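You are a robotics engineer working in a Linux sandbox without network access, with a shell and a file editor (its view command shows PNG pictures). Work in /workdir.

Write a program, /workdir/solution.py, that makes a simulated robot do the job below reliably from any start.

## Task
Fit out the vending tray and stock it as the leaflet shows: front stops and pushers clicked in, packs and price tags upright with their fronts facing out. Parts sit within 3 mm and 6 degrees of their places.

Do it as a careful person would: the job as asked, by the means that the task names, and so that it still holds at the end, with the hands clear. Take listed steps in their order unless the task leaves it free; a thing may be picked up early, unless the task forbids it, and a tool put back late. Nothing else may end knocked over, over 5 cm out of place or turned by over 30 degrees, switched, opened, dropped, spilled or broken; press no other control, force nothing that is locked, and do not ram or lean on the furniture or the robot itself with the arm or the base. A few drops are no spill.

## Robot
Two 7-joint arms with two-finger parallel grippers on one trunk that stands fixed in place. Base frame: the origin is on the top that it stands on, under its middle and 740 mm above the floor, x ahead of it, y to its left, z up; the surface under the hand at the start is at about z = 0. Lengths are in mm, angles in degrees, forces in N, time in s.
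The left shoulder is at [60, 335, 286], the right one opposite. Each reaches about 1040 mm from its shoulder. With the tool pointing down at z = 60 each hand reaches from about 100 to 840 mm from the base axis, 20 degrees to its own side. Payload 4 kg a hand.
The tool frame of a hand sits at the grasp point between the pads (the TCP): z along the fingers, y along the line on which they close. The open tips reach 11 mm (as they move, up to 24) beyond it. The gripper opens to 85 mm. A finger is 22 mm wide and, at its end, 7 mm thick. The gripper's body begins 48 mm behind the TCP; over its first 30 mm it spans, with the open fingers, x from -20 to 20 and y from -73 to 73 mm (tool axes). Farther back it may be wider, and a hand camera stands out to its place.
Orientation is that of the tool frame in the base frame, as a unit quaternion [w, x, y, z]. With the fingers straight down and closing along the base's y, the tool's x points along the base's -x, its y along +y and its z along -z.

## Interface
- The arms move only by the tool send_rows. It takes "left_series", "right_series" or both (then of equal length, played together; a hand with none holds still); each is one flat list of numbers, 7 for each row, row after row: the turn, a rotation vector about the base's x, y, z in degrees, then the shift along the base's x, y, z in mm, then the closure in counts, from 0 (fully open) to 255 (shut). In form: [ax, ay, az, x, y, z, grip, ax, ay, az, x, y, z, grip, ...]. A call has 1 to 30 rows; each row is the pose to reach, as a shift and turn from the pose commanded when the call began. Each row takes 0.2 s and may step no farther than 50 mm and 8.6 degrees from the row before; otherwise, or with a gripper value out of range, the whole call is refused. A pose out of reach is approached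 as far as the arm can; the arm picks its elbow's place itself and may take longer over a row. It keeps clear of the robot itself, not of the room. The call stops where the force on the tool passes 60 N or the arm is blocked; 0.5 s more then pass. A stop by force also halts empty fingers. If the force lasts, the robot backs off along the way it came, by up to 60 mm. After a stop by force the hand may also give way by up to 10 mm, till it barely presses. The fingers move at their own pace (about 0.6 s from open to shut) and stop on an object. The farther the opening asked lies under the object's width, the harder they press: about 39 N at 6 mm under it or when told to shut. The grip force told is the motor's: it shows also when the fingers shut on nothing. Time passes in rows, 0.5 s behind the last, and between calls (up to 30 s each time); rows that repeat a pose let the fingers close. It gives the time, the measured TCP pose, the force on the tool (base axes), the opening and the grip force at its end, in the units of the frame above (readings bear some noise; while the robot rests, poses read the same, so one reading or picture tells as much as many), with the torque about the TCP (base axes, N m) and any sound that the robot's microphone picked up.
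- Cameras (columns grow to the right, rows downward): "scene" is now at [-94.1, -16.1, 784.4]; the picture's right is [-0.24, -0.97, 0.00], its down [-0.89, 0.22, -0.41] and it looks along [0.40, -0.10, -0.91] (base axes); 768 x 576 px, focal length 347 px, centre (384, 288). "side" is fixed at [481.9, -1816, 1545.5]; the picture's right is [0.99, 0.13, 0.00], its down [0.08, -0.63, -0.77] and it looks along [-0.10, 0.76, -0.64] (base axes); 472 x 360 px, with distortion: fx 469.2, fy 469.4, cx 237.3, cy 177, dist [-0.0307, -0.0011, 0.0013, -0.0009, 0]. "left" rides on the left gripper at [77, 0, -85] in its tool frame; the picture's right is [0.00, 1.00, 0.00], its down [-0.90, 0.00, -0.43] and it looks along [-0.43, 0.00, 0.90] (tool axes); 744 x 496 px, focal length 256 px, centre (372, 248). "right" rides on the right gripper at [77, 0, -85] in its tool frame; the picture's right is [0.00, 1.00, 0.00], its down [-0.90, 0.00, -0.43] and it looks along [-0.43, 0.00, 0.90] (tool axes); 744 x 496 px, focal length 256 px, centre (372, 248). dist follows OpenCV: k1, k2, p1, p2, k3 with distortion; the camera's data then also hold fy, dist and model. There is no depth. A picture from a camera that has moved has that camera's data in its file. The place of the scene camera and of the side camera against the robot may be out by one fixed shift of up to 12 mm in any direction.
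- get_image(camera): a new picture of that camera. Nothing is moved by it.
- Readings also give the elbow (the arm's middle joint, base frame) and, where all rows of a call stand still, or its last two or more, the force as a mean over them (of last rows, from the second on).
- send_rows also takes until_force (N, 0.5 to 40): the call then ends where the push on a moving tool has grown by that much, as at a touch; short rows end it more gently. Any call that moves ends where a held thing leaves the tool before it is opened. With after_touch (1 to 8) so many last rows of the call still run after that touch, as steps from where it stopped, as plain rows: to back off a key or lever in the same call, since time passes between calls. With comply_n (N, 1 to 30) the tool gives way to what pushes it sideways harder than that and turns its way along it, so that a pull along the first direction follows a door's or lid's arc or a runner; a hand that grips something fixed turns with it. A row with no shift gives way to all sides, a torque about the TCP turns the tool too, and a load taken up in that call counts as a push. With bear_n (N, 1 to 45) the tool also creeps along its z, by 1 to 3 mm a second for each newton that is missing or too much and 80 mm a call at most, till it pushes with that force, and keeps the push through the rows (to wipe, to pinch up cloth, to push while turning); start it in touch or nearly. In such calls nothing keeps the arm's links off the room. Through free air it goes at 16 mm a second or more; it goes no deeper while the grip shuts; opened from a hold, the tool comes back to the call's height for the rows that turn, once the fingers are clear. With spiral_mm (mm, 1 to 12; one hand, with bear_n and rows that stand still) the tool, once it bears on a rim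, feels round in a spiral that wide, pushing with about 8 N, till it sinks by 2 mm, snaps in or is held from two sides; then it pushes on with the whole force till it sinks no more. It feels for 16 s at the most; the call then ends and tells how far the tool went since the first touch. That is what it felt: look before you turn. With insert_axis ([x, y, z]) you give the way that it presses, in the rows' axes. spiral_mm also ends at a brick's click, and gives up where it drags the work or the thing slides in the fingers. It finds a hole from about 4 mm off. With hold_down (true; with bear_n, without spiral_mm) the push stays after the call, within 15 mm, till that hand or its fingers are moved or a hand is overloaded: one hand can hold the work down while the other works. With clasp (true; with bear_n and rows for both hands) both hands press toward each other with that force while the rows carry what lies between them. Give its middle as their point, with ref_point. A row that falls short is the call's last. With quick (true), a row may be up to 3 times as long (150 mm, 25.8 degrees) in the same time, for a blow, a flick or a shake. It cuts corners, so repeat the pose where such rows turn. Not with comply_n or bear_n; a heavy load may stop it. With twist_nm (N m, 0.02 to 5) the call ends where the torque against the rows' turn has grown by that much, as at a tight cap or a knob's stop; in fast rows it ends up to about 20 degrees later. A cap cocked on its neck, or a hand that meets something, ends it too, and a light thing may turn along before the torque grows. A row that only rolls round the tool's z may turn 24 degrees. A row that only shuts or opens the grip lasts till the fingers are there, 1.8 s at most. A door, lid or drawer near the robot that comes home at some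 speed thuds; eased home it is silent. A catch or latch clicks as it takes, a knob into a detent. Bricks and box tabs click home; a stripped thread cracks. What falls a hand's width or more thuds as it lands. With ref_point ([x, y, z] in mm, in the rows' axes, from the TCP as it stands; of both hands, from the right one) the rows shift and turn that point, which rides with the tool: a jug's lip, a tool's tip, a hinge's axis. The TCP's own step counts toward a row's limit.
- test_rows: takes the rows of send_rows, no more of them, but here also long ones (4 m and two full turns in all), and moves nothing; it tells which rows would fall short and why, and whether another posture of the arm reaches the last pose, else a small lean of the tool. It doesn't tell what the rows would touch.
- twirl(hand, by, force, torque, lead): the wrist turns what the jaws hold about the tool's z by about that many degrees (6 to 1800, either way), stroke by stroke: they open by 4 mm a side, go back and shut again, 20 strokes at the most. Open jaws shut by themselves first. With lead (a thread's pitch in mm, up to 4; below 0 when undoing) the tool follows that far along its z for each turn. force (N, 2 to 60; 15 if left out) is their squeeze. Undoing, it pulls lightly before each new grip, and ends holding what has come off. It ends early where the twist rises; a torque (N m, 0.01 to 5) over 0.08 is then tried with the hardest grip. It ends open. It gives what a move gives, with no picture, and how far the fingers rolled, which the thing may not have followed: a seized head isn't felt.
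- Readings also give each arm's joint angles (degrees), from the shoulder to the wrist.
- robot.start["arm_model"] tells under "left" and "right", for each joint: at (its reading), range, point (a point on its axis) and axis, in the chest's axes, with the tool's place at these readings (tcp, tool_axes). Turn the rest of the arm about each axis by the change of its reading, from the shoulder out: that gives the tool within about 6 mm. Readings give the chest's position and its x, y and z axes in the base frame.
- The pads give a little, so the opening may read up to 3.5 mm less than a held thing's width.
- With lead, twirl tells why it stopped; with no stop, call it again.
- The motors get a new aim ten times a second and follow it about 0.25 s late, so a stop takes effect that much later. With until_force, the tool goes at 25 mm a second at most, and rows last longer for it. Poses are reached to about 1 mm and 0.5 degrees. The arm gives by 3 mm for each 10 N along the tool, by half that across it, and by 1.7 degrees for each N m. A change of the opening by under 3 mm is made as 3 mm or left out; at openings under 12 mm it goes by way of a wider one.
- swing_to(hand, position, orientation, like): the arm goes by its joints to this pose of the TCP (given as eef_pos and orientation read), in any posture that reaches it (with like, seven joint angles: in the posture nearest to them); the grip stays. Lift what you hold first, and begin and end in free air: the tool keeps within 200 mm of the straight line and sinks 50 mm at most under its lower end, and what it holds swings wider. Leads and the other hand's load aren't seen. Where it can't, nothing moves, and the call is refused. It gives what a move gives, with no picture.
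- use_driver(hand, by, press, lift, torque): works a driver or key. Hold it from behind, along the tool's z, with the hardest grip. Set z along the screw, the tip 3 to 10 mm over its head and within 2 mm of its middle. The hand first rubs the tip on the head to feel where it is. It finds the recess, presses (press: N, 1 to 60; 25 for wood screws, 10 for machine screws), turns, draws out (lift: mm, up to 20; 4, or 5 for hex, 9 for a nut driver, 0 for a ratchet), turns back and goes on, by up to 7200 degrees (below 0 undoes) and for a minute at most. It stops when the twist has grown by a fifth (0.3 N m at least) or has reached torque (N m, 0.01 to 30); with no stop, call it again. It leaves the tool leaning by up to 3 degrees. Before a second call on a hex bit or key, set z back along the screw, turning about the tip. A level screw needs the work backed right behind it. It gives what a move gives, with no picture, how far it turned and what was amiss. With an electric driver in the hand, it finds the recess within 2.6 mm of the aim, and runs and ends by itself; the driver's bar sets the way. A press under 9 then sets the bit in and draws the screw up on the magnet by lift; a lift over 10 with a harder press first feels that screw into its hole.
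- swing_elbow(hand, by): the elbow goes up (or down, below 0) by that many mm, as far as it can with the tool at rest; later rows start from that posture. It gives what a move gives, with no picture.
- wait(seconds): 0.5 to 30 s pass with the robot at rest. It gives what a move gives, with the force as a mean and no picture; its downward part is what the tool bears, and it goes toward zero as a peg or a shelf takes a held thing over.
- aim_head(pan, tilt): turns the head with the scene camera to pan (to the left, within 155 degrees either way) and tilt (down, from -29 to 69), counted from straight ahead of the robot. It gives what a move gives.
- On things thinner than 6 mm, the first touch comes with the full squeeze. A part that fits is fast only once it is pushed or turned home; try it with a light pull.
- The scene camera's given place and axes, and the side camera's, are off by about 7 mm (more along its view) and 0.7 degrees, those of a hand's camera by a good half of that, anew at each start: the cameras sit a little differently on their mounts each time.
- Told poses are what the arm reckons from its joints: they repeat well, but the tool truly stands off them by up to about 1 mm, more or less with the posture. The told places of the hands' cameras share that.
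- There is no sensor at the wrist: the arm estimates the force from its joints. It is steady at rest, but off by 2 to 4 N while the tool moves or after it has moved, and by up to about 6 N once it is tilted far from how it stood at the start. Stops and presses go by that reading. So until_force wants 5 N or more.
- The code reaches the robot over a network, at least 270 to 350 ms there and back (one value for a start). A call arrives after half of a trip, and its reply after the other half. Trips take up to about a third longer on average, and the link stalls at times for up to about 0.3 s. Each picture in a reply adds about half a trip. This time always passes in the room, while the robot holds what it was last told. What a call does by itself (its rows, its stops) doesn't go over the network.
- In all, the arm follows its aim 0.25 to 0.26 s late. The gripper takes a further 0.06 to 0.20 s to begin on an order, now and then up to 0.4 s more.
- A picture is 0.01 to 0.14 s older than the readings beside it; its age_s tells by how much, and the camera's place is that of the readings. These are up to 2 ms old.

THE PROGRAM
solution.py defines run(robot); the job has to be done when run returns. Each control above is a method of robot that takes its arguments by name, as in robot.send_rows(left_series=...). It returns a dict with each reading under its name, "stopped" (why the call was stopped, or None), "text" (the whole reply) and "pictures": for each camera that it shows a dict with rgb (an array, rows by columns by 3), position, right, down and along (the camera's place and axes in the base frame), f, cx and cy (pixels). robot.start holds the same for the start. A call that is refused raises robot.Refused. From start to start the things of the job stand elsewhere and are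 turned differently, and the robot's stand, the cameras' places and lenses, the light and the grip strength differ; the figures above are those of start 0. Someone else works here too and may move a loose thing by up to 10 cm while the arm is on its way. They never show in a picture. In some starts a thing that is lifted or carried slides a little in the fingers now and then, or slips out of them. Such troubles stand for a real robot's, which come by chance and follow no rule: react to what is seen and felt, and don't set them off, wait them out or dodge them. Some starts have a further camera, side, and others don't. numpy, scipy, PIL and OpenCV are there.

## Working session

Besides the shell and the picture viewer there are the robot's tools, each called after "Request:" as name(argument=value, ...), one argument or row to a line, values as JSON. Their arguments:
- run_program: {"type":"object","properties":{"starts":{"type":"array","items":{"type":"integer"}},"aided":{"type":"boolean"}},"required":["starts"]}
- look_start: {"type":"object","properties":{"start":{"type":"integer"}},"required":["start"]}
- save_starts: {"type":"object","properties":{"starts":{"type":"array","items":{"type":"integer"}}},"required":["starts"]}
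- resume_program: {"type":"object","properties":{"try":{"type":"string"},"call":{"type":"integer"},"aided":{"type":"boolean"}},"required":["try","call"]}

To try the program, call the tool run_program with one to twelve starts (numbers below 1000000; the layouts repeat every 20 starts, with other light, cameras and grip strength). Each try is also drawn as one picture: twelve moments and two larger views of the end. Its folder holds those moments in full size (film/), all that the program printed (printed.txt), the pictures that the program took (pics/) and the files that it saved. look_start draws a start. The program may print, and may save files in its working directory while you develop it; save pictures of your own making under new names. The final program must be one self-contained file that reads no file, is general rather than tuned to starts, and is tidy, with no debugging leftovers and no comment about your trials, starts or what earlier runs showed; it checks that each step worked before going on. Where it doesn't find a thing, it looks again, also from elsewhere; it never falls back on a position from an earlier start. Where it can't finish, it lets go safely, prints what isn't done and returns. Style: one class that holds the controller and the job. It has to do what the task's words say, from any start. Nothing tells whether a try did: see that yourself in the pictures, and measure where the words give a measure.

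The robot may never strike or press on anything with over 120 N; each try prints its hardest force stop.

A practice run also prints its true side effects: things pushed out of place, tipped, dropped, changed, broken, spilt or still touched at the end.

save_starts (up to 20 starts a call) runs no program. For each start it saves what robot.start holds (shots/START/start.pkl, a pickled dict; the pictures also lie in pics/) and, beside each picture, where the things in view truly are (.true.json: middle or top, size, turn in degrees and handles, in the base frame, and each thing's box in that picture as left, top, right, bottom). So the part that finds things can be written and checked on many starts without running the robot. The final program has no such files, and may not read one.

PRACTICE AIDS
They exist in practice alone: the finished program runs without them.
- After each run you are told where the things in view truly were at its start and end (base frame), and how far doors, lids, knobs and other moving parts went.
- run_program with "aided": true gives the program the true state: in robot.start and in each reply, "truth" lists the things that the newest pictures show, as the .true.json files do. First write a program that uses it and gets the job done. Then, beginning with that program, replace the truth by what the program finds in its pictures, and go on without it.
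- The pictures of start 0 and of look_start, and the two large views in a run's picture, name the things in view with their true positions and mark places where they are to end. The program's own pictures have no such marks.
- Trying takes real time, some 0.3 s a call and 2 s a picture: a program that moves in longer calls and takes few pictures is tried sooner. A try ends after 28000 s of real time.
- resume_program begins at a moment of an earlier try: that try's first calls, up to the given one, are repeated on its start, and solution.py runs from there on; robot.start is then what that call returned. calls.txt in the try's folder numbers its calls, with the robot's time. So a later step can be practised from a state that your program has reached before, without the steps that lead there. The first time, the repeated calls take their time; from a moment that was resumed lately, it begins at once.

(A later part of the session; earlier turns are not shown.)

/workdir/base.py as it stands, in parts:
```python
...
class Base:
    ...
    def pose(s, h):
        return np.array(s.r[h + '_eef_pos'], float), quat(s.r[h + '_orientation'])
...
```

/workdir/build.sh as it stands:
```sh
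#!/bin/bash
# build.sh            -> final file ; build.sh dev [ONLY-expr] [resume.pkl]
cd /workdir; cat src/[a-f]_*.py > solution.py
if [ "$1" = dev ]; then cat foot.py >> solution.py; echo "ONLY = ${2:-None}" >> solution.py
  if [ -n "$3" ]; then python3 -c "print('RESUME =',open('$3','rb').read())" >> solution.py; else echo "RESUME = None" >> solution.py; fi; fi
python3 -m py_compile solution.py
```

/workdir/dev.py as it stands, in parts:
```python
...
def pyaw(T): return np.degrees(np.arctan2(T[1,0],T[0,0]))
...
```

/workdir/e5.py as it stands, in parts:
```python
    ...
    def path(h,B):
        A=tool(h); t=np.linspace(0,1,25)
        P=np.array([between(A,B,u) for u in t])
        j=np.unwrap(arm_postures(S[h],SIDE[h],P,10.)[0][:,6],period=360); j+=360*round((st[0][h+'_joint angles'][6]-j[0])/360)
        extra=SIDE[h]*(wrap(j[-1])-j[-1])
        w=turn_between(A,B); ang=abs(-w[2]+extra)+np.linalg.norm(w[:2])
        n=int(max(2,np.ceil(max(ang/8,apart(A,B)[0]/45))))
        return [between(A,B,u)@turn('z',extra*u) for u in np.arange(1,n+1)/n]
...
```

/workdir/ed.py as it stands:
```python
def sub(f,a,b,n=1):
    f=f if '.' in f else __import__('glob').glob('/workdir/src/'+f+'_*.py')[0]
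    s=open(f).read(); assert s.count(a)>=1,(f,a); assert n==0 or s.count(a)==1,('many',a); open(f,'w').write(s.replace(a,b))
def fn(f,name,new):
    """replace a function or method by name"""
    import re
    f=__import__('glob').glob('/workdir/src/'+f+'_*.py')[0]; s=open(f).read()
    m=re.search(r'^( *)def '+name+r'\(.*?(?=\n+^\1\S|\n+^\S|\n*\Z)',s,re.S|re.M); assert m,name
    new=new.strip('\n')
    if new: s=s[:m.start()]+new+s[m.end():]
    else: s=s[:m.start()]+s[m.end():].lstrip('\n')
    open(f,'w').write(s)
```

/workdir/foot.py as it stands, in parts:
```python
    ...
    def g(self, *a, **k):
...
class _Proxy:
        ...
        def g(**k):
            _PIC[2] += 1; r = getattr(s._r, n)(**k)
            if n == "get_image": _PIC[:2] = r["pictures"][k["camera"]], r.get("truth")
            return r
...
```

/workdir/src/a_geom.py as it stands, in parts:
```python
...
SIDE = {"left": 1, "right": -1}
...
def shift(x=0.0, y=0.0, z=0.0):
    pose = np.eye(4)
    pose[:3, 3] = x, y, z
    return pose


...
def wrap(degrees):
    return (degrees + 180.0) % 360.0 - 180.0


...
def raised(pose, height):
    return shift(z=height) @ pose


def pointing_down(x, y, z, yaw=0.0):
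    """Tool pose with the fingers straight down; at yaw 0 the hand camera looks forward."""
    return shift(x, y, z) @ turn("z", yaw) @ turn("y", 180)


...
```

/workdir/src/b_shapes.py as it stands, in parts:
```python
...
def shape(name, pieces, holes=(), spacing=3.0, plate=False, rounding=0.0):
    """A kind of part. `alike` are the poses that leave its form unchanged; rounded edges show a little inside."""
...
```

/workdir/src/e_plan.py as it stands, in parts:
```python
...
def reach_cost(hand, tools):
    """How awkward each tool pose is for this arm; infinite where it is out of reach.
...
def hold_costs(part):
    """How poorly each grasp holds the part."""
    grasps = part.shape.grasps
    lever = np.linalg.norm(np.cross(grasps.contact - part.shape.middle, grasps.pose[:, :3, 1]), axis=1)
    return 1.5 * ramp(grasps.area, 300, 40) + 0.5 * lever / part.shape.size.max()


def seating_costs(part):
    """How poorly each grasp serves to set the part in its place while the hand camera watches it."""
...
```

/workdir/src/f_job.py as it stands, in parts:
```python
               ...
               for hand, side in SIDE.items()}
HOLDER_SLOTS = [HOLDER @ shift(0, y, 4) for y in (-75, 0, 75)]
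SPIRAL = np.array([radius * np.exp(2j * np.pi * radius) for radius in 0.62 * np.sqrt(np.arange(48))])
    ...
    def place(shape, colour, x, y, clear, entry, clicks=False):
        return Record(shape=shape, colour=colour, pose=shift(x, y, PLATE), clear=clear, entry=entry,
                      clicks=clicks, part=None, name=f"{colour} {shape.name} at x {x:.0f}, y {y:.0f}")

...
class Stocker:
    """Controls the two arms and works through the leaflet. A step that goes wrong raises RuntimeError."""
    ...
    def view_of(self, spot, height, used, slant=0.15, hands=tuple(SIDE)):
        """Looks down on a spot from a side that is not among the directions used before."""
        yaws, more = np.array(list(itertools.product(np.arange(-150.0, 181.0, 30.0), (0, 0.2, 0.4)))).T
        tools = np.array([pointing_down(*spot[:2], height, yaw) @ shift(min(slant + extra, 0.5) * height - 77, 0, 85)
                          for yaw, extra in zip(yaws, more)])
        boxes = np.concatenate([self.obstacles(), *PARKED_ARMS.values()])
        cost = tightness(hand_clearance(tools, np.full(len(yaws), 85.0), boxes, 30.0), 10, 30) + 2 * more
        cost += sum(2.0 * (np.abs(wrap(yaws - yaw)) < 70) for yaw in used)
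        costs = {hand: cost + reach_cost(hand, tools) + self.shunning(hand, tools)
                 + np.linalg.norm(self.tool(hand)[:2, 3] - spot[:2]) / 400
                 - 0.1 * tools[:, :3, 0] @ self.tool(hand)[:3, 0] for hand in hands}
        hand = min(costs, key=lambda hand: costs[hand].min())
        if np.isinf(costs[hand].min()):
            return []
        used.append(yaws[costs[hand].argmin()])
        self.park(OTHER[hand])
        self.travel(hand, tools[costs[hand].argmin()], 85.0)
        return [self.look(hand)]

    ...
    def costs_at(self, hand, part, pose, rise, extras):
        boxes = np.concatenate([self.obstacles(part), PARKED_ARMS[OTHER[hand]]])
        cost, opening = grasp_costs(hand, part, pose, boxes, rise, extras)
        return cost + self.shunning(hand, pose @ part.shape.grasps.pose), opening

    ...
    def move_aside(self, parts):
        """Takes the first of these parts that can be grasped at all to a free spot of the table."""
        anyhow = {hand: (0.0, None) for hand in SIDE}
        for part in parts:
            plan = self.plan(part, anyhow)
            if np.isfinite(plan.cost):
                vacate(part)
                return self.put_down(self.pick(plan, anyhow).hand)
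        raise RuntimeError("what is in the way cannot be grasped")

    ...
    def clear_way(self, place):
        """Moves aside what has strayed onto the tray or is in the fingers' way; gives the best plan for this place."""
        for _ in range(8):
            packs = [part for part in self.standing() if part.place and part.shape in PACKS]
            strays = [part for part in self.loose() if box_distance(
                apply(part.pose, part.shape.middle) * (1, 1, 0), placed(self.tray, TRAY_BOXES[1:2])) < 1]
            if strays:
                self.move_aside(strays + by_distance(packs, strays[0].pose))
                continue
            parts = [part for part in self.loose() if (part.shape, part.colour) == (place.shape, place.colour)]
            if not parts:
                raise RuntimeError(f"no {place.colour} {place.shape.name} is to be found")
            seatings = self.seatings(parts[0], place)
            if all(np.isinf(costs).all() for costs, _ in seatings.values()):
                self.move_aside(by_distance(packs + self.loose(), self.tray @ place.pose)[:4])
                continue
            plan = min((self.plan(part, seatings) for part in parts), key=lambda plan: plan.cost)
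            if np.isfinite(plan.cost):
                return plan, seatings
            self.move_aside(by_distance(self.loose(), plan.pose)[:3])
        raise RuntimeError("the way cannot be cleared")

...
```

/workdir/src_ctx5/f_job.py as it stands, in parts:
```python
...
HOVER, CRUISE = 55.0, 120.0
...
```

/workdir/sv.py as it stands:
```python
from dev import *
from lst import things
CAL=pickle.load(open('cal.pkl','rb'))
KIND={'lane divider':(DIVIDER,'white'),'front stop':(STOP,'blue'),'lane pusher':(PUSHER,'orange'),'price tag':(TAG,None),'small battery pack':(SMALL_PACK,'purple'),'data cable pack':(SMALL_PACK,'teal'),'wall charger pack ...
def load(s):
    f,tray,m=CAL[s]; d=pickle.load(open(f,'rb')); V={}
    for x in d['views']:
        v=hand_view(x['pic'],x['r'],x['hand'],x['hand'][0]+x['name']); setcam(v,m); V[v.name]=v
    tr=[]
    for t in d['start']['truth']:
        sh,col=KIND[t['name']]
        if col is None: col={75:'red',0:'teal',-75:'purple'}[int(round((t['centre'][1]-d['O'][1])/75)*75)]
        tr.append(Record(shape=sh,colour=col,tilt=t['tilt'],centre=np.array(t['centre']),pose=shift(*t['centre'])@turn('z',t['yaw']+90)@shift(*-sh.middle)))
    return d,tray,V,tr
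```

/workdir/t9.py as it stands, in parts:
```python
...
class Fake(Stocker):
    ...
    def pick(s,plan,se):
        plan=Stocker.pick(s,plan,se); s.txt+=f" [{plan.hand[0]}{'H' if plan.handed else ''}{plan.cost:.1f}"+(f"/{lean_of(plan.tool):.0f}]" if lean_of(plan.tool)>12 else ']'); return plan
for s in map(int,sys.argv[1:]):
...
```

```bash
cd /workdir; export OMP_NUM_THREADS=1; python3 - <<'E'
from ed import *
sub('t9.py','''        plan=Stocker.pick(s,plan,se);''','''        if plan.cost>(8.5 if plan.handed else 3.5) and se['left'][1] is not None:
            p=plan.part; k=plan.grasp; g=p.shape.grasps; T=plan.tool
            print('HIGH',p.colour,p.shape.name,p.pose[:3,3].round(),round(pyaw(p.pose)),plan.hand,'H'*plan.handed,'%.1f'%plan.cost,'reach %.1f %.1f'%tuple(reach_cost(plan.hand,np.array([T,raised(T,55)]))),'pick %.1f'%s.costs_at(plan.hand,p,plan.pose,HOVER,(14,8))[0][k],'hold %.1f'%hold_costs(p)[k],'seatgrasp %.1f total %.1f'%(seating_costs(p)[k],se[plan.hand][0][k]),'w',g.width[k],g.contact[k].round(),'any %.1f'%s.plan(p,{h:(0.,None) for h in SIDE}).cost)
        plan=Stocker.pick(s,plan,se);''')
sub('f','''        yaws, more = np.array(list(itertools.product(np.arange(-150.0, 181.0, 30.0), (0, 0.2, 0.4)))).T
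        tools = np.array([pointing_down(*spot[:2], height, yaw) @ shift(min(slant + extra, 0.5) * height - 77, 0, 85)
                          for yaw, extra in zip(yaws, more)])
''','''        options = np.array(list(itertools.product(np.arange(-150.0, 181.0, 30.0), {height, min(height, 290)},
                                                  {slant, max(slant, 0.3), 0.5})))
        tools = np.array([pointing_down(*spot[:2], z, yaw) @ shift(back * z - 77, 0, 85) for yaw, z, back in options])
        yaws = options[:, 0]
''')
sub('f',''', 10, 30) + 2 * more
        cost += sum(2.0 * (np.abs(wrap(yaws - yaw)) < 70) for yaw in used)''',''', 10, 30)
        cost += (options - (0, height, slant)) @ (0, -0.015, 2) + sum(2.0 * (np.abs(wrap(yaws - yaw)) < 70) for yaw in used)''')
E
(python3 t9.py 0 3 8 2 > /tmp/a.txt 2>&1 &  python3 t9.py 13 17 14 1 > /tmp/b.txt 2>&1; wait); cat /tmp/a.txt /tmp/b.txt | sed 's/np.float64//g; s/array//g; s/  */ /g' | grep -v "^The tray\|no clear way\|di:" | cut -c1-330
```

```text
0 [284. -99.] l,317,-118,380,150,21 l,302,-70,230,-120,36 l,244,-76,155,-30,42 l,256,-149,230,59,32 l,330,181,360,0,12 r,231,208,360,-150,29 r,251,-118,380,29,9 r,302,-129,230,119,17 r,261,-59,155,-60,26 r,334,-71,230,-149,14 r,540,-289,360,-149,16 l,274,-224,360,-119,53 worst ((9.10350280171224), 'right', ([318., -80., 295.])) 
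HIGH purple small pack [ 164. -355. -0.] -20 right 8.8 reach 0.9 0.4 pick 1.1 hold 0.8 seatgrasp 5.8 total 6.5 w 50.0 [-2. 0. 69.] any 0.9
3 [ 285. -150.] l,318,-169,380,150,27 l,302,-120,230,-119,42 l,244,-127,155,-29,47 l,256,-200,230,60,37 l,338,103,360,29,14 l,275,-26,360,120,7 r,449,-55,380,-149,14 r,302,-180,230,119,13 r,238,-150,155,0,26 r,227,-150,230,0,14 r,338,-457,360,30,8 worst ((7.496096338977592), 'left', ([236., 41., 275.])) 164.73597062864906
HIGH orange pusher [ 142. -498. -0.] -1 right H 10.3 reach 0.4 0.2 pick 0.4 hold 1.4 seatgrasp 8.1 total inf w 4.0 [-10. -17. 42.] any 1.4
HIGH purple small pack [ 197. -377. -0.] -100 left 4.1 reach 0.0 0.0 pick 2.2 hold 0.2 seatgrasp 1.4 total 1.5 w 50.0 [-0. 0. 64.] any 1.0
HIGH purple small pack [ 142. -384. -0.] 0 right H 14.3 reach 1.0 0.6 pick 1.3 hold 0.9 seatgrasp 13.5 total inf w 50.0 [ 9. 0. 51.] any 1.6
HIGH teal small pack [ 226. -465. -0.] -24 right 4.3 reach 0.2 0.0 pick 0.2 hold 0.6 seatgrasp 2.7 total 3.2 w 50.0 [-3. 0. 67.] any 0.6
8 [335. 50.] l,354,83,380,-119,15 l,365,33,230,150,19 l,311,10,155,59,31 l,285,79,230,-30,25 l,388,303,360,29,14 r,325,174,360,120,46 r,354,17,380,120,25 r,365,67,230,-149,27 r,311,90,155,-59,37 r,285,21,230,30,33 r,408,-277,360,59,15 l,282,-257,360,149,38 worst ((13.42135688380385), 'left', ([432., 275., 246.])) 156.51992471900
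HIGH white divider [402. 381. 2.] -178 left H 10.3 reach 0.0 0.0 pick 3.7 hold 1.6 seatgrasp inf total inf w 40 [-62. 0. 20.] any 5.7
HIGH blue front stop [154. 298. -0.] -23 left H 10.8 reach 0.7 0.7 pick 1.7 hold 1.0 seatgrasp 10.0 total inf w 3 [ 6. 20. 23.] any 1.9
2 [ 335. -100.] l,368,-119,380,149,24 l,318,-130,230,59,34 l,295,-77,155,-29,45 l,364,-50,230,-120,37 l,462,227,360,-119,15 l,391,90,360,150,6 r,335,-138,380,90,12 r,369,-100,230,180,17 r,335,-53,155,-90,28 r,277,-100,230,0,21 r,388,-353,360,-30,14 r,415,-380,360,-180,0 worst ((-0.6753240283664788), 'right', ([ 338., -380., 275.
HIGH orange pusher [ 127. -514. 12.] -69 right H 8.8 reach 1.0 0.9 pick 1.9 hold 1.3 seatgrasp 33.2 total inf w 40.0 [3. 0. 3.] any 2.6
HIGH purple small pack [ 197. -388. -0.] 38 left 4.3 reach 0.3 0.7 pick 0.6 hold 0.6 seatgrasp 2.7 total 2.8 w 50.0 [-3. 0. 67.] any 0.9
13 [336. -50.] l,368,-69,380,150,18 l,353,-20,230,-120,34 l,295,-27,155,-29,41 l,307,-100,230,59,31 l,389,203,360,30,15 r,282,257,360,-150,38 r,355,-83,380,119,15 r,365,-33,230,-150,19 r,312,-10,155,-59,31 r,286,-79,230,30,25 r,389,-303,360,-29,14 l,326,-174,360,-119,46 worst ((13.518756300590168), 'right', ([ 433., -274., 246.]
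HIGH purple small pack [ 249. -370. -0.] -11 right 4.2 reach 0.5 0.2 pick 0.5 hold 0.6 seatgrasp 2.7 total 2.8 w 50.0 [-3. 0. 67.] any 0.6
HIGH teal small pack [ 438. -260. -0.] 2 right 6.0 reach 0.0 0.0 pick 2.4 hold 0.6 seatgrasp 2.7 total 2.8 w 50.0 [-3. 0. 67.] any 0.4
17 [285. 0.] l,318,19,380,-150,14 l,302,-30,230,119,20 l,244,-23,155,29,33 l,235,-29,230,29,24 l,338,253,360,29,8 r,278,226,360,149,46 r,304,-33,380,120,16 r,315,17,230,-150,20 r,262,40,155,-59,31 r,235,-29,230,30,26 r,338,-253,360,-29,8 l,278,-226,360,-150,46 worst ((8.048025370525226), 'left', ([405., 292., 275.])) 158.4264166
HIGH blue front stop [157. 329. -0.] 10 left H 10.4 reach 0.3 0.3 pick 1.3 hold 1.0 seatgrasp 10.0 total inf w 3 [ 6. -20. 23.] any 2.7
HIGH purple small pack [ 142. -267. -0.] -60 left 14.0 reach 0.1 0.1 pick 2.3 hold 1.2 seatgrasp 8.9 total 10.3 w 50.0 [-8. 0. 66.] any 0.5
14 [235. -50.] l,273,-50,380,179,15 l,235,-85,230,90,22 l,188,-50,155,0,35 l,235,7,230,-90,28 l,515,230,360,179,13 r,81,230,360,0,38 r,202,-69,380,30,9 r,252,-80,230,120,19 r,275,-27,155,-149,25 r,206,0,230,-59,16 r,515,-330,360,-179,11 l,225,-174,360,-119,41 worst ((9.748705189542957), 'left', ([423., 231., 339.])) 167.88988292
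HIGH blue front stop [ 56. 235. 9.] -19 right H 9.1 reach 0.0 0.0 pick 1.3 hold 1.4 seatgrasp 13.0 total inf w 50 [5. 0. 8.] any 3.7
HIGH orange pusher [283. 361. -0.] 4 right 4.3 reach 0.0 0.0 pick 0.1 hold 0.4 seatgrasp 0.4 total 2.7 w 4.0 [-10. -1. 44.] any 1.6
HIGH orange pusher [ 168. -419. -0.] 34 right H 10.6 reach 0.0 0.0 pick 0.5 hold 1.5 seatgrasp 9.5 total inf w 4.0 [-10. -17. 41.] any 1.5
HIGH purple price tag [ 361. -126. 4.] 0 right 4.0 reach 0.0 0.0 pick 0.4 hold 1.0 seatgrasp 1.5 total 1.9 w 4 [ 0. 1. 28.] any 0.3
HIGH teal small pack [ 279. -394. -0.] 20 right 4.0 reach 0.1 0.0 pick 0.2 hold 0.6 seatgrasp 2.7 total 3.0 w 50.0 [-3. 0. 67.] any 0.6
1 [334. -0.] l,372,0,380,180,15 l,334,-35,230,90,24 l,288,0,155,0,37 l,334,57,230,-90,29 l,407,327,360,-59,13 r,261,327,360,-119,46 r,334,38,380,-89,14 r,300,0,230,0,30 r,358,-41,155,119,36 r,363,-50,230,119,28 r,407,-327,360,59,13 l,261,-327,360,120,46 worst ((13.894841423391144), 'right', ([ 392., -100., 323.])) 162.5409122874
HIGH blue front stop [296. 405. 0.] 7 left 3.7 reach 1.4 0.3 pick 0.9 hold 0.5 seatgrasp 0.4 total 1.9 w 3 [ 6. -1. 25.] any 1.2
```

```bash
cd /workdir; export OMP_NUM_THREADS=1; cat > /tmp/e4.py <<'E'
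import sys; sys.path.insert(0,'/workdir')
from ed import *
sub('f','''        anyhow = {hand: (0.0, None) for hand in SIDE}
''','')
sub('f','anyhow','ANYHOW',0)
sub('f','''HOLDER_SLOTS =''','''ANYHOW = {hand: (0.0, None) for hand in SIDE}  # seating costs for a part that is only to be moved
HOLDER_SLOTS =''')
sub('f','''        for _ in range(8):
            packs =''','''        for moves in range(8):
            packs =''')
sub('f','''            if np.isfinite(plan.cost):
                return plan, seatings''','''            if plan.cost < (np.inf if moves else self.plan(plan.part, ANYHOW).cost + 7.5):
                return plan, seatings''')
sub('f','''"""Moves aside what has strayed onto the tray or is in the fingers' way; gives the best plan for this place."""''','''"""Moves aside what has strayed onto the tray, is in the fingers' way or stands awkwardly;
        gives the best plan for this place."""''')
E
python3 /tmp/e4.py; (python3 t9.py 0 3 8 > /tmp/a.txt 2>&1 &  python3 t9.py 17 14 12 > /tmp/b.txt 2>&1; wait); cat /tmp/a.txt /tmp/b.txt | sed 's/np.float64//g; s/array//g; s/  */ /g' | grep -v "^The tray\|^[0-9]\|HIGH" | cut -c1-430; ./build.sh dev
```

```text
 [l-1.0] di:l [l-0.8] di:l [lH5.3] di:r ASIDE [l-0.8] ASIDE [r-0.8] [rH5.3] di:l [r0.0] fr:r [r0.7] fr:r [rH6.0] fr:l [l-0.8] pu:l [l-0.8] pu:l [lH7.0/30] pu:r [r-0.6] pr:r [l-0.7] pr:l [rH6.2] pr:l [l0.8/15] sm:l/15 ASIDE [l-0.3/30] [r-0.4] sm:r [r0.1] sm:r [r1.8] sm:r [r-0.5] la:r | worst ((-1.0272160656631888), 'right', ([ 236., -170., 209.])) j7 160 rows 2430 88s
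 [l-1.0] di:l [l-1.0] di:l [l-1.0] di:l [l-0.6] di:l [l2.1/15] fr:l/15 [rH6.2] fr:l [rH6.2] fr:l [l-0.7] pu:l [r-0.6] pu:r ASIDE [r0.0/15] [r0.5] pu:r [r-0.1] pr:r [l-0.7] pr:l [l-0.7] pr:l [l2.9/15] sm:l/15 ASIDE [r0.3/45] [r-0.4] sm:r [r0.8/15] sm:r/15 [r3.0/15] sm:r/15 [r0.0] la:r | worst ((0.29292566636359285), 'right', ([ 249., -150., 229.])) j7 165 rows 2165 89s
NOWAY ['move_aside', 'put_down'] [166. 293. 79.] 15 [233. 309. 79.] 15 0 []
blue front stop at x -72, y -70: no clear way for the right hand
 [l-1.0] di:l [l-1.0] di:l [l-1.0] di:l [lH9.0] di:r [r0.0] fr:r [r0.8] fr:r ASIDE [r0.7/15] [r0.0] fr:r [l-0.8] pu:l [l-0.8] pu:l [lH5.0] pu:r [r-0.7] pr:r [r-0.7] pr:r [r-0.7] pr:r [r-0.4] sm:r [l-0.4] sm:l [l-0.8] sm:l [l-0.4] sm:l [l-0.8] la:l | worst ((6.7668078274269), 'right', ([ 286., -186., 174.])) j7 157 rows 1733 83s
 [l-0.6] di:l [l-0.5] di:l [l-0.4/15] di:l/15 [lH5.3] di:r [r0.0] fr:r [rH6.5] fr:l ASIDE [l1.4/45] [l0.0] fr:l [l-0.8] pu:l [l0.1] pu:l [l0.6/15] pu:l/15 [l-0.3] pr:l [l-0.6] pr:l [l-0.7] pr:l [l-0.1] sm:l ASIDE [l-0.8] [r-0.4] sm:r [r-0.5] sm:r [l-0.4] sm:l [r-0.8] la:r | worst ((7.175312549338488), 'right', ([ 307., -215., 174.])) j7 158 rows 1911 92s
 [l-0.5] di:l [l-0.4/15] di:l/15 [l-0.4/15] di:l/15 [l-0.4/15] di:l/15 [r0.9/15] fr:r/15 [rH6.3] fr:l [rH7.1/40] fr:l [l-0.8] pu:l [r2.2/15] pu:r/15 ASIDE [r0.2/30] [r0.2] pu:r [r2.4/30] pr:r/30 [r0.8] pr:r [l-0.5] pr:l [l-0.8] sm:l [l-0.2] sm:l [l-0.8] sm:l [r2.7/15] sm:r/15 [r-0.7] la:r | worst ((5.397931467860858), 'right', ([ 230., -120., 189.])) j7 168 rows 1975 87s
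 [l-0.9] di:l [l-0.4/15] di:l/15 [l-0.4/15] di:l/15 [l-0.4/15] di:l/15 [r0.3] fr:r [r0.5] fr:r [rH6.3/25] fr:l [l-0.8] pu:l [l2.6/30] pu:l/30 [rH6.1/30] pu:l [r2.4/30] pr:r/30 [r0.8] pr:r [l-0.5] pr:l [l-0.7] sm:l ASIDE [l-0.6] [l-0.2] sm:l [l-0.8] sm:l [l2.5/15] sm:l/15 [r-0.6] la:r | worst ((6.266351686793283), 'right', ([ 356., -428., 229.])) j7 168 rows 1937 90s
```

Request:
run_program(
  starts=[20,2,23,4,25,26,28,30,33,34,37,32],
  aided=true,
)

```text
start 20: the program ran to its end; ended at 84 s after 29 calls; force stops 0; side effects: none; picture: runs/012_start20/film.png
truly, at the start (base frame, mm): lane divider middle [342.0, 252.0, 2.0], turned 88.0 degrees; lane divider middle [348.0, 177.0, 24.0], turned -90.0 degrees; lane divider middle [348.0, 143.0, 24.0], turned -90.0 degrees; lane divider middle [360.0, 73.0, 6.0], turned 128.0 degrees; price tag middle [413.0, -175.0, 20.0], turned -90.0 degrees; small battery pack middle [164.0, -353.0, 37.0], turned -111.0 degrees; small battery pack middle [138.0, -277.0, 37.0], turned -56.0 degrees; price tag middle [413.0, -25.0, 20.0], turned -90.0 degrees; wall charger pack middle [435.0, -387.0, 53.0], turned -58.0 degrees; price tag middle [413.0, -100.0, 20.0], turned -90.0 degrees; data cable pack middle [424.0, -280.0, 37.0], turned -96.0 degrees; data cable pack middle [310.0, -362.0, 37.0], turned -131.0 degrees; front stop middle [162.0, 125.0, 3.0], turned 72.0 degrees; lane pusher middle [278.0, 308.0, 25.0], turned -86.0 degrees; front stop middle [207.0, 211.0, 15.0], turned -65.0 degrees; lane pusher middle [395.0, 295.0, 25.0], turned -119.0 degrees
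truly, at the end (base frame, mm): lane divider middle [342.0, 252.0, 2.0], turned 88.0 degrees; lane divider middle [348.0, 177.0, 24.0], turned -90.0 degrees; lane divider middle [348.0, 143.0, 24.0], turned -90.0 degrees; lane divider middle [360.0, 73.0, 6.0], turned 128.0 degrees; price tag middle [413.0, -175.0, 20.0], turned -90.0 degrees; small battery pack middle [164.0, -353.0, 37.0], turned -111.0 degrees; small battery pack middle [138.0, -277.0, 37.0], turned -56.0 degrees; price tag middle [413.0, -25.0, 20.0], turned -90.0 degrees; wall charger pack middle [435.0, -387.0, 53.0], turned -58.0 degrees; price tag middle [413.0, -100.0, 20.0], turned -90.0 degrees; data cable pack middle [424.0, -280.0, 37.0], turned -96.0 degrees; data cable pack middle [310.0, -362.0, 37.0], turned -131.0 degrees; front stop middle [162.0, 125.0, 3.0], turned 72.0 degrees; lane pusher middle [278.0, 308.0, 25.0], turned -86.0 degrees; front stop middle [207.0, 211.0, 15.0], turned -65.0 degrees; lane pusher middle [395.0, 295.0, 25.0], turned -119.0 degrees
Traceback (most recent call last):
  File "solution.py", line 1969, in run
    try: job.work()
         ~~~~~~~~^^
  File "solution.py", line 1884, in work
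    if self.attempt("Survey", self.survey, 3) and self.stock():
       ~~~~~~~~~~~~^^^^^^^^^^^^^^^^^^^^^^^^^^
  File "solution.py", line 1835, in attempt
    step()
    ~~~~^^
  File "solution.py", line 1910, in g
    try: r = f(self, *a, **k)
             ~^^^^^^^^^^^^^^^
  File "solution.py", line 1413, in survey
    self.account(over_tray + beside)
    ~~~~~~~~~~~~^^^^^^^^^^^^^^^^^^^^
  File "solution.py", line 1434, in account
    self.seek(views, part, [self.bench @ slot for slot in HOLDER_SLOTS] if part.shape is TAG else [])
    ~~~~~~~~~^^^^^^^^^^^^^^^^^^^^^^^^^^^^^^^^^^^^^^^^^^^^^^^^^^^^^^^^^^^^^^^^^^^^^^^^^^^^^^^^^^^^^^^^
  File "solution.py", line 1426, in seek
    found = sought(views, part, self.standing(part), self.fixtures(), hints)
  File "solution.py", line 940, in sought
    found = judge(views, part, poses, others, boxes)
  File "solution.py", line 842, in judge
    starts = [best.pose] + [first.pose] * (first.merit > 0.3 and difference(part.shape, first.pose, best.pose)[1] > 15)
                           ~~~~~~~~~~~~~^~~~~~~~~~~~~~~~~~~~~~~~~~~~~~~~~~~~~~~~~~~~~~~~~~~~~~~~~~~~~~~~~~~~~~~~~~~~~~~
TypeError: can't multiply sequence by non-int of type 'numpy.bool'
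cpu 7 clock 83.6

start 2: the program ran to its end; ended at 76 s after 30 calls; force stops 0; side effects: none; picture: runs/012_start2/film.png
truly, at the start (base frame, mm): lane divider middle [398.0, 211.0, 24.0], turned -90.0 degrees; lane divider middle [398.0, 177.0, 24.0], turned -90.0 degrees; lane divider middle [398.0, 143.0, 24.0], turned -90.0 degrees; lane divider middle [412.0, 69.0, 5.0], turned -90.0 degrees; price tag middle [463.0, -175.0, 20.0], turned -90.0 degrees; small battery pack middle [156.0, -217.0, 37.0], turned -53.0 degrees; small battery pack middle [197.0, -388.0, 37.0], turned -52.0 degrees; price tag middle [463.0, -25.0, 20.0], turned -90.0 degrees; wall charger pack middle [403.0, -480.0, 53.0], turned -79.0 degrees; price tag middle [463.0, -100.0, 20.0], turned -90.0 degrees; data cable pack middle [471.0, -294.0, 37.0], turned -149.0 degrees; data cable pack middle [390.0, -391.0, 37.0], turned 126.0 degrees; front stop middle [165.0, -2.0, 3.0], turned 11.0 degrees; lane pusher middle [344.0, 324.0, 25.0], turned -115.0 degrees; front stop middle [159.0, 74.0, 15.0], turned -78.0 degrees; lane pusher middle [500.0, 252.0, 25.0], turned -108.0 degrees
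truly, at the end (base frame, mm): lane divider middle [398.0, 211.0, 24.0], turned -90.0 degrees; lane divider middle [398.0, 177.0, 24.0], turned -90.0 degrees; lane divider middle [398.0, 143.0, 24.0], turned -90.0 degrees; lane divider middle [412.0, 69.0, 5.0], turned -90.0 degrees; price tag middle [463.0, -175.0, 20.0], turned -90.0 degrees; small battery pack middle [156.0, -217.0, 37.0], turned -53.0 degrees; small battery pack middle [197.0, -388.0, 37.0], turned -52.0 degrees; price tag middle [463.0, -25.0, 20.0], turned -90.0 degrees; wall charger pack middle [403.0, -480.0, 53.0], turned -79.0 degrees; price tag middle [463.0, -100.0, 20.0], turned -90.0 degrees; data cable pack middle [471.0, -294.0, 37.0], turned -149.0 degrees; data cable pack middle [390.0, -391.0, 37.0], turned 126.0 degrees; front stop middle [165.0, -2.0, 3.0], turned 11.0 degrees; lane pusher middle [344.0, 324.0, 25.0], turned -115.0 degrees; front stop middle [159.0, 74.0, 15.0], turned -78.0 degrees; lane pusher middle [500.0, 252.0, 25.0], turned -108.0 degrees
Traceback (most recent call last):
  File "solution.py", line 1969, in run
    try: job.work()
         ~~~~~~~~^^
  File "solution.py", line 1884, in work
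    if self.attempt("Survey", self.survey, 3) and self.stock():
       ~~~~~~~~~~~~^^^^^^^^^^^^^^^^^^^^^^^^^^
  File "solution.py", line 1835, in attempt
    step()
    ~~~~^^
  File "solution.py", line 1910, in g
    try: r = f(self, *a, **k)
             ~^^^^^^^^^^^^^^^
  File "solution.py", line 1413, in survey
    self.account(over_tray + beside)
    ~~~~~~~~~~~~^^^^^^^^^^^^^^^^^^^^
  File "solution.py", line 1434, in account
    self.seek(views, part, [self.bench @ slot for slot in HOLDER_SLOTS] if part.shape is TAG else [])
    ~~~~~~~~~^^^^^^^^^^^^^^^^^^^^^^^^^^^^^^^^^^^^^^^^^^^^^^^^^^^^^^^^^^^^^^^^^^^^^^^^^^^^^^^^^^^^^^^^
  File "solution.py", line 1426, in seek
    found = sought(views, part, self.standing(part), self.fixtures(), hints)
  File "solution.py", line 940, in sought
    found = judge(views, part, poses, others, boxes)
  File "solution.py", line 842, in judge
    starts = [best.pose] + [first.pose] * (first.merit > 0.3 and difference(part.shape, first.pose, best.pose)[1] > 15)
                           ~~~~~~~~~~~~~^~~~~~~~~~~~~~~~~~~~~~~~~~~~~~~~~~~~~~~~~~~~~~~~~~~~~~~~~~~~~~~~~~~~~~~~~~~~~~~
TypeError: can't multiply sequence by non-int of type 'numpy.bool'
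cpu 7 clock 75.7

start 23: the program ran to its end; ended at 78 s after 29 calls; force stops 0; side effects: none; picture: runs/012_start23/film.png
truly, at the start (base frame, mm): lane divider middle [330.0, 193.0, 20.0], turned -87.0 degrees; lane divider middle [348.0, 127.0, 24.0], turned -90.0 degrees; lane divider middle [346.0, 22.0, 20.0], turned -91.0 degrees; lane divider middle [348.0, 59.0, 24.0], turned -90.0 degrees; price tag middle [413.0, -225.0, 20.0], turned -90.0 degrees; small battery pack middle [198.0, -377.0, 37.0], turned 170.0 degrees; small battery pack middle [143.0, -384.0, 37.0], turned -90.0 degrees; price tag middle [413.0, -75.0, 20.0], turned -90.0 degrees; wall charger pack middle [443.0, -496.0, 53.0], turned -80.0 degrees; price tag middle [413.0, -150.0, 20.0], turned -90.0 degrees; data cable pack middle [322.0, -377.0, 37.0], turned -110.0 degrees; data cable pack middle [226.0, -464.0, 37.0], turned -113.0 degrees; front stop middle [135.0, 31.0, 15.0], turned -85.0 degrees; lane pusher middle [290.0, 275.0, 25.0], turned -95.0 degrees; front stop middle [212.0, 98.0, 3.0], turned -1.0 degrees; lane pusher middle [380.0, 286.0, 25.0], turned -74.0 degrees
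truly, at the end (base frame, mm): lane divider middle [330.0, 193.0, 20.0], turned -87.0 degrees; lane divider middle [348.0, 127.0, 24.0], turned -90.0 degrees; lane divider middle [346.0, 22.0, 20.0], turned -91.0 degrees; lane divider middle [348.0, 59.0, 24.0], turned -90.0 degrees; price tag middle [413.0, -225.0, 20.0], turned -90.0 degrees; small battery pack middle [198.0, -377.0, 37.0], turned 170.0 degrees; small battery pack middle [143.0, -384.0, 37.0], turned -90.0 degrees; price tag middle [413.0, -75.0, 20.0], turned -90.0 degrees; wall charger pack middle [443.0, -496.0, 53.0], turned -80.0 degrees; price tag middle [413.0, -150.0, 20.0], turned -90.0 degrees; data cable pack middle [322.0, -377.0, 37.0], turned -110.0 degrees; data cable pack middle [226.0, -464.0, 37.0], turned -113.0 degrees; front stop middle [135.0, 31.0, 15.0], turned -85.0 degrees; lane pusher middle [290.0, 275.0, 25.0], turned -95.0 degrees; front stop middle [212.0, 98.0, 3.0], turned -1.0 degrees; lane pusher middle [380.0, 286.0, 25.0], turned -74.0 degrees
Traceback (most recent call last):
  File "solution.py", line 1969, in run
    try: job.work()
         ~~~~~~~~^^
  File "solution.py", line 1884, in work
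    if self.attempt("Survey", self.survey, 3) and self.stock():
       ~~~~~~~~~~~~^^^^^^^^^^^^^^^^^^^^^^^^^^
  File "solution.py", line 1835, in attempt
    step()
    ~~~~^^
  File "solution.py", line 1910, in g
    try: r = f(self, *a, **k)
             ~^^^^^^^^^^^^^^^
  File "solution.py", line 1413, in survey
    self.account(over_tray + beside)
    ~~~~~~~~~~~~^^^^^^^^^^^^^^^^^^^^
  File "solution.py", line 1434, in account
    self.seek(views, part, [self.bench @ slot for slot in HOLDER_SLOTS] if part.shape is TAG else [])
    ~~~~~~~~~^^^^^^^^^^^^^^^^^^^^^^^^^^^^^^^^^^^^^^^^^^^^^^^^^^^^^^^^^^^^^^^^^^^^^^^^^^^^^^^^^^^^^^^^
  File "solution.py", line 1426, in seek
    found = sought(views, part, self.standing(part), self.fixtures(), hints)
  File "solution.py", line 940, in sought
    found = judge(views, part, poses, others, boxes)
  File "solution.py", line 842, in judge
    starts = [best.pose] + [first.pose] * (first.merit > 0.3 and difference(part.shape, first.pose, best.pose)[1] > 15)
                           ~~~~~~~~~~~~~^~~~~~~~~~~~~~~~~~~~~~~~~~~~~~~~~~~~~~~~~~~~~~~~~~~~~~~~~~~~~~~~~~~~~~~~~~~~~~~
TypeError: can't multiply sequence by non-int of type 'numpy.bool'
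cpu 7 clock 77.4

start 4: the program ran to its end; ended at 79 s after 32 calls; force stops 0; side effects: none; picture: runs/012_start4/film.png
truly, at the start (base frame, mm): lane divider middle [357.0, 346.0, 20.0], turned -95.0 degrees; lane divider middle [342.0, 277.0, 24.0], turned -90.0 degrees; lane divider middle [348.0, 243.0, 24.0], turned -90.0 degrees; lane divider middle [348.0, 209.0, 24.0], turned -90.0 degrees; price tag middle [413.0, -75.0, 20.0], turned -90.0 degrees; small battery pack middle [162.0, -224.0, 37.0], turned -94.0 degrees; small battery pack middle [237.0, -289.0, 37.0], turned -79.0 degrees; price tag middle [413.0, 75.0, 20.0], turned -90.0 degrees; wall charger pack middle [332.0, -396.0, 53.0], turned -78.0 degrees; price tag middle [413.0, 0.0, 20.0], turned -90.0 degrees; data cable pack middle [404.0, -190.0, 37.0], turned -77.0 degrees; data cable pack middle [411.0, -273.0, 37.0], turned -126.0 degrees; front stop middle [208.0, 211.0, 3.0], turned -87.0 degrees; lane pusher middle [296.0, 432.0, 25.0], turned -103.0 degrees; front stop middle [177.0, 332.0, 3.0], turned -121.0 degrees; lane pusher middle [512.0, 299.0, 25.0], turned -105.0 degrees
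truly, at the end (base frame, mm): lane divider middle [357.0, 346.0, 20.0], turned -95.0 degrees; lane divider middle [342.0, 277.0, 24.0], turned -90.0 degrees; lane divider middle [348.0, 243.0, 24.0], turned -90.0 degrees; lane divider middle [348.0, 209.0, 24.0], turned -90.0 degrees; price tag middle [413.0, -75.0, 20.0], turned -90.0 degrees; small battery pack middle [162.0, -224.0, 37.0], turned -94.0 degrees; small battery pack middle [237.0, -289.0, 37.0], turned -79.0 degrees; price tag middle [413.0, 75.0, 20.0], turned -90.0 degrees; wall charger pack middle [332.0, -396.0, 53.0], turned -78.0 degrees; price tag middle [413.0, 0.0, 20.0], turned -90.0 degrees; data cable pack middle [404.0, -190.0, 37.0], turned -77.0 degrees; data cable pack middle [411.0, -273.0, 37.0], turned -126.0 degrees; front stop middle [208.0, 211.0, 3.0], turned -87.0 degrees; front stop middle [177.0, 332.0, 3.0], turned -121.0 degrees; front stop middle [233.0, 418.0, 15.0], turned -80.0 degrees; lane pusher middle [144.0, -365.0, 25.0], turned -106.0 degrees
Traceback (most recent call last):
  File "solution.py", line 1969, in run
    try: job.work()
         ~~~~~~~~^^
  File "solution.py", line 1884, in work
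    if self.attempt("Survey", self.survey, 3) and self.stock():
       ~~~~~~~~~~~~^^^^^^^^^^^^^^^^^^^^^^^^^^
  File "solution.py", line 1835, in attempt
    step()
    ~~~~^^
  File "solution.py", line 1910, in g
    try: r = f(self, *a, **k)
             ~^^^^^^^^^^^^^^^
  File "solution.py", line 1413, in survey
    self.account(over_tray + beside)
    ~~~~~~~~~~~~^^^^^^^^^^^^^^^^^^^^
  File "solution.py", line 1434, in account
    self.seek(views, part, [self.bench @ slot for slot in HOLDER_SLOTS] if part.shape is TAG else [])
    ~~~~~~~~~^^^^^^^^^^^^^^^^^^^^^^^^^^^^^^^^^^^^^^^^^^^^^^^^^^^^^^^^^^^^^^^^^^^^^^^^^^^^^^^^^^^^^^^^
  File "solution.py", line 1426, in seek
    found = sought(views, part, self.standing(part), self.fixtures(), hints)
  File "solution.py", line 940, in sought
    found = judge(views, part, poses, others, boxes)
  File "solution.py", line 842, in judge
    starts = [best.pose] + [first.pose] * (first.merit > 0.3 and difference(part.shape, first.pose, best.pose)[1] > 15)
                           ~~~~~~~~~~~~~^~~~~~~~~~~~~~~~~~~~~~~~~~~~~~~~~~~~~~~~~~~~~~~~~~~~~~~~~~~~~~~~~~~~~~~~~~~~~~~
TypeError: can't multiply sequence by non-int of type 'numpy.bool'
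cpu 8 clock 78.0

start 25: the program ran to its end; ended at 98 s after 33 calls; force stops 0; side effects: none; picture: runs/012_start25/film.png
truly, at the start (base frame, mm): lane divider middle [422.0, 299.0, 20.0], turned -88.0 degrees; lane divider middle [398.0, 227.0, 24.0], turned -90.0 degrees; lane divider middle [398.0, 193.0, 24.0], turned -90.0 degrees; lane divider middle [384.0, 127.0, 20.0], turned -93.0 degrees; price tag middle [463.0, -125.0, 20.0], turned -90.0 degrees; small battery pack middle [150.0, -241.0, 37.0], turned 155.0 degrees; small battery pack middle [241.0, -318.0, 37.0], turned -27.0 degrees; price tag middle [463.0, 25.0, 20.0], turned -90.0 degrees; wall charger pack middle [434.0, -444.0, 53.0], turned -112.0 degrees; price tag middle [463.0, -50.0, 20.0], turned -90.0 degrees; data cable pack middle [302.0, -294.0, 37.0], turned 99.0 degrees; data cable pack middle [424.0, -342.0, 37.0], turned -108.0 degrees; front stop middle [120.0, 105.0, 3.0], turned -173.0 degrees; lane pusher middle [369.0, 377.0, 25.0], turned -104.0 degrees; front stop middle [192.0, 205.0, 15.0], turned -121.0 degrees; lane pusher middle [455.0, 352.0, 25.0], turned -105.0 degrees
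truly, at the end (base frame, mm): lane divider middle [398.0, 227.0, 24.0], turned -90.0 degrees; lane divider middle [398.0, 193.0, 24.0], turned -90.0 degrees; lane divider middle [384.0, 127.0, 20.0], turned -93.0 degrees; price tag middle [463.0, -125.0, 20.0], turned -90.0 degrees; small battery pack middle [150.0, -241.0, 37.0], turned 155.0 degrees; small battery pack middle [241.0, -318.0, 37.0], turned -27.0 degrees; price tag middle [463.0, 25.0, 20.0], turned -90.0 degrees; wall charger pack middle [434.0, -444.0, 53.0], turned -112.0 degrees; price tag middle [463.0, -50.0, 20.0], turned -90.0 degrees; data cable pack middle [302.0, -294.0, 37.0], turned 99.0 degrees; data cable pack middle [424.0, -342.0, 37.0], turned -108.0 degrees; front stop middle [120.0, 105.0, 3.0], turned -173.0 degrees; front stop middle [192.0, 205.0, 15.0], turned -121.0 degrees; front stop middle [265.0, 236.0, 3.0], turned -158.0 degrees; lane pusher middle [215.0, -470.0, 13.0], turned 156.0 degrees; vending lane deck middle [320.0, -50.0, 15.0], turned -90.0 degrees
Traceback (most recent call last):
  File "solution.py", line 1969, in run
    try: job.work()
         ~~~~~~~~^^
  File "solution.py", line 1884, in work
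    if self.attempt("Survey", self.survey, 3) and self.stock():
       ~~~~~~~~~~~~^^^^^^^^^^^^^^^^^^^^^^^^^^
  File "solution.py", line 1835, in attempt
    step()
    ~~~~^^
  File "solution.py", line 1910, in g
    try: r = f(self, *a, **k)
             ~^^^^^^^^^^^^^^^
  File "solution.py", line 1413, in survey
    self.account(over_tray + beside)
    ~~~~~~~~~~~~^^^^^^^^^^^^^^^^^^^^
  File "solution.py", line 1434, in account
    self.seek(views, part, [self.bench @ slot for slot in HOLDER_SLOTS] if part.shape is TAG else [])
    ~~~~~~~~~^^^^^^^^^^^^^^^^^^^^^^^^^^^^^^^^^^^^^^^^^^^^^^^^^^^^^^^^^^^^^^^^^^^^^^^^^^^^^^^^^^^^^^^^
  File "solution.py", line 1426, in seek
    found = sought(views, part, self.standing(part), self.fixtures(), hints)
  File "solution.py", line 940, in sought
    found = judge(views, part, poses, others, boxes)
  File "solution.py", line 842, in judge
    starts = [best.pose] + [first.pose] * (first.merit > 0.3 and difference(part.shape, first.pose, best.pose)[1] > 15)
                           ~~~~~~~~~~~~~^~~~~~~~~~~~~~~~~~~~~~~~~~~~~~~~~~~~~~~~~~~~~~~~~~~~~~~~~~~~~~~~~~~~~~~~~~~~~~~
TypeError: can't multiply sequence by non-int of type 'numpy.bool'
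cpu 7 clock 97.1

start 26: the program ran to its end; ended at 87 s after 32 calls; force stops 0; side effects: none; picture: runs/012_start26/film.png
truly, at the start (base frame, mm): lane divider middle [429.0, 298.0, 20.0], turned -91.0 degrees; lane divider middle [398.0, 227.0, 24.0], turned -90.0 degrees; lane divider middle [398.0, 193.0, 24.0], turned -90.0 degrees; lane divider middle [398.0, 159.0, 24.0], turned -90.0 degrees; price tag middle [463.0, -125.0, 20.0], turned -90.0 degrees; small battery pack middle [146.0, -172.0, 37.0], turned -108.0 degrees; small battery pack middle [254.0, -281.0, 37.0], turned -94.0 degrees; price tag middle [463.0, 25.0, 20.0], turned -90.0 degrees; wall charger pack middle [432.0, -344.0, 53.0], turned -107.0 degrees; price tag middle [463.0, -50.0, 20.0], turned -90.0 degrees; data cable pack middle [428.0, -248.0, 37.0], turned -58.0 degrees; data cable pack middle [298.0, -370.0, 37.0], turned -84.0 degrees; front stop middle [237.0, 144.0, 3.0], turned -156.0 degrees; lane pusher middle [236.0, 317.0, 25.0], turned -82.0 degrees; front stop middle [219.0, 249.0, 15.0], turned -82.0 degrees; lane pusher middle [421.0, 376.0, 25.0], turned -66.0 degrees
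truly, at the end (base frame, mm): lane divider middle [429.0, 298.0, 20.0], turned -91.0 degrees; lane divider middle [398.0, 227.0, 24.0], turned -90.0 degrees; lane divider middle [398.0, 193.0, 24.0], turned -90.0 degrees; lane divider middle [398.0, 159.0, 24.0], turned -90.0 degrees; price tag middle [463.0, -125.0, 20.0], turned -90.0 degrees; small battery pack middle [146.0, -172.0, 37.0], turned -108.0 degrees; small battery pack middle [254.0, -281.0, 37.0], turned -94.0 degrees; price tag middle [463.0, 25.0, 20.0], turned -90.0 degrees; wall charger pack middle [432.0, -344.0, 53.0], turned -107.0 degrees; price tag middle [463.0, -50.0, 20.0], turned -90.0 degrees; data cable pack middle [428.0, -248.0, 37.0], turned -58.0 degrees; data cable pack middle [298.0, -370.0, 37.0], turned -84.0 degrees; front stop middle [237.0, 144.0, 3.0], turned -156.0 degrees; lane pusher middle [236.0, 317.0, 25.0], turned -82.0 degrees; front stop middle [219.0, 249.0, 15.0], turned -82.0 degrees; front stop middle [313.0, 372.0, 3.0], turned 161.0 degrees
Traceback (most recent call last):
  File "solution.py", line 1969, in run
    try: job.work()
         ~~~~~~~~^^
  File "solution.py", line 1884, in work
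    if self.attempt("Survey", self.survey, 3) and self.stock():
       ~~~~~~~~~~~~^^^^^^^^^^^^^^^^^^^^^^^^^^
  File "solution.py", line 1835, in attempt
    step()
    ~~~~^^
  File "solution.py", line 1910, in g
    try: r = f(self, *a, **k)
             ~^^^^^^^^^^^^^^^
  File "solution.py", line 1413, in survey
    self.account(over_tray + beside)
    ~~~~~~~~~~~~^^^^^^^^^^^^^^^^^^^^
  File "solution.py", line 1434, in account
    self.seek(views, part, [self.bench @ slot for slot in HOLDER_SLOTS] if part.shape is TAG else [])
    ~~~~~~~~~^^^^^^^^^^^^^^^^^^^^^^^^^^^^^^^^^^^^^^^^^^^^^^^^^^^^^^^^^^^^^^^^^^^^^^^^^^^^^^^^^^^^^^^^
  File "solution.py", line 1426, in seek
    found = sought(views, part, self.standing(part), self.fixtures(), hints)
  File "solution.py", line 940, in sought
    found = judge(views, part, poses, others, boxes)
  File "solution.py", line 842, in judge
    starts = [best.pose] + [first.pose] * (first.merit > 0.3 and difference(part.shape, first.pose, best.pose)[1] > 15)
                           ~~~~~~~~~~~~~^~~~~~~~~~~~~~~~~~~~~~~~~~~~~~~~~~~~~~~~~~~~~~~~~~~~~~~~~~~~~~~~~~~~~~~~~~~~~~~
TypeError: can't multiply sequence by non-int of type 'numpy.bool'
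cpu 7 clock 86.6

start 28: the program ran to its end; ended at 87 s after 31 calls; force stops 0; side effects: none; picture: runs/012_start28/film.png
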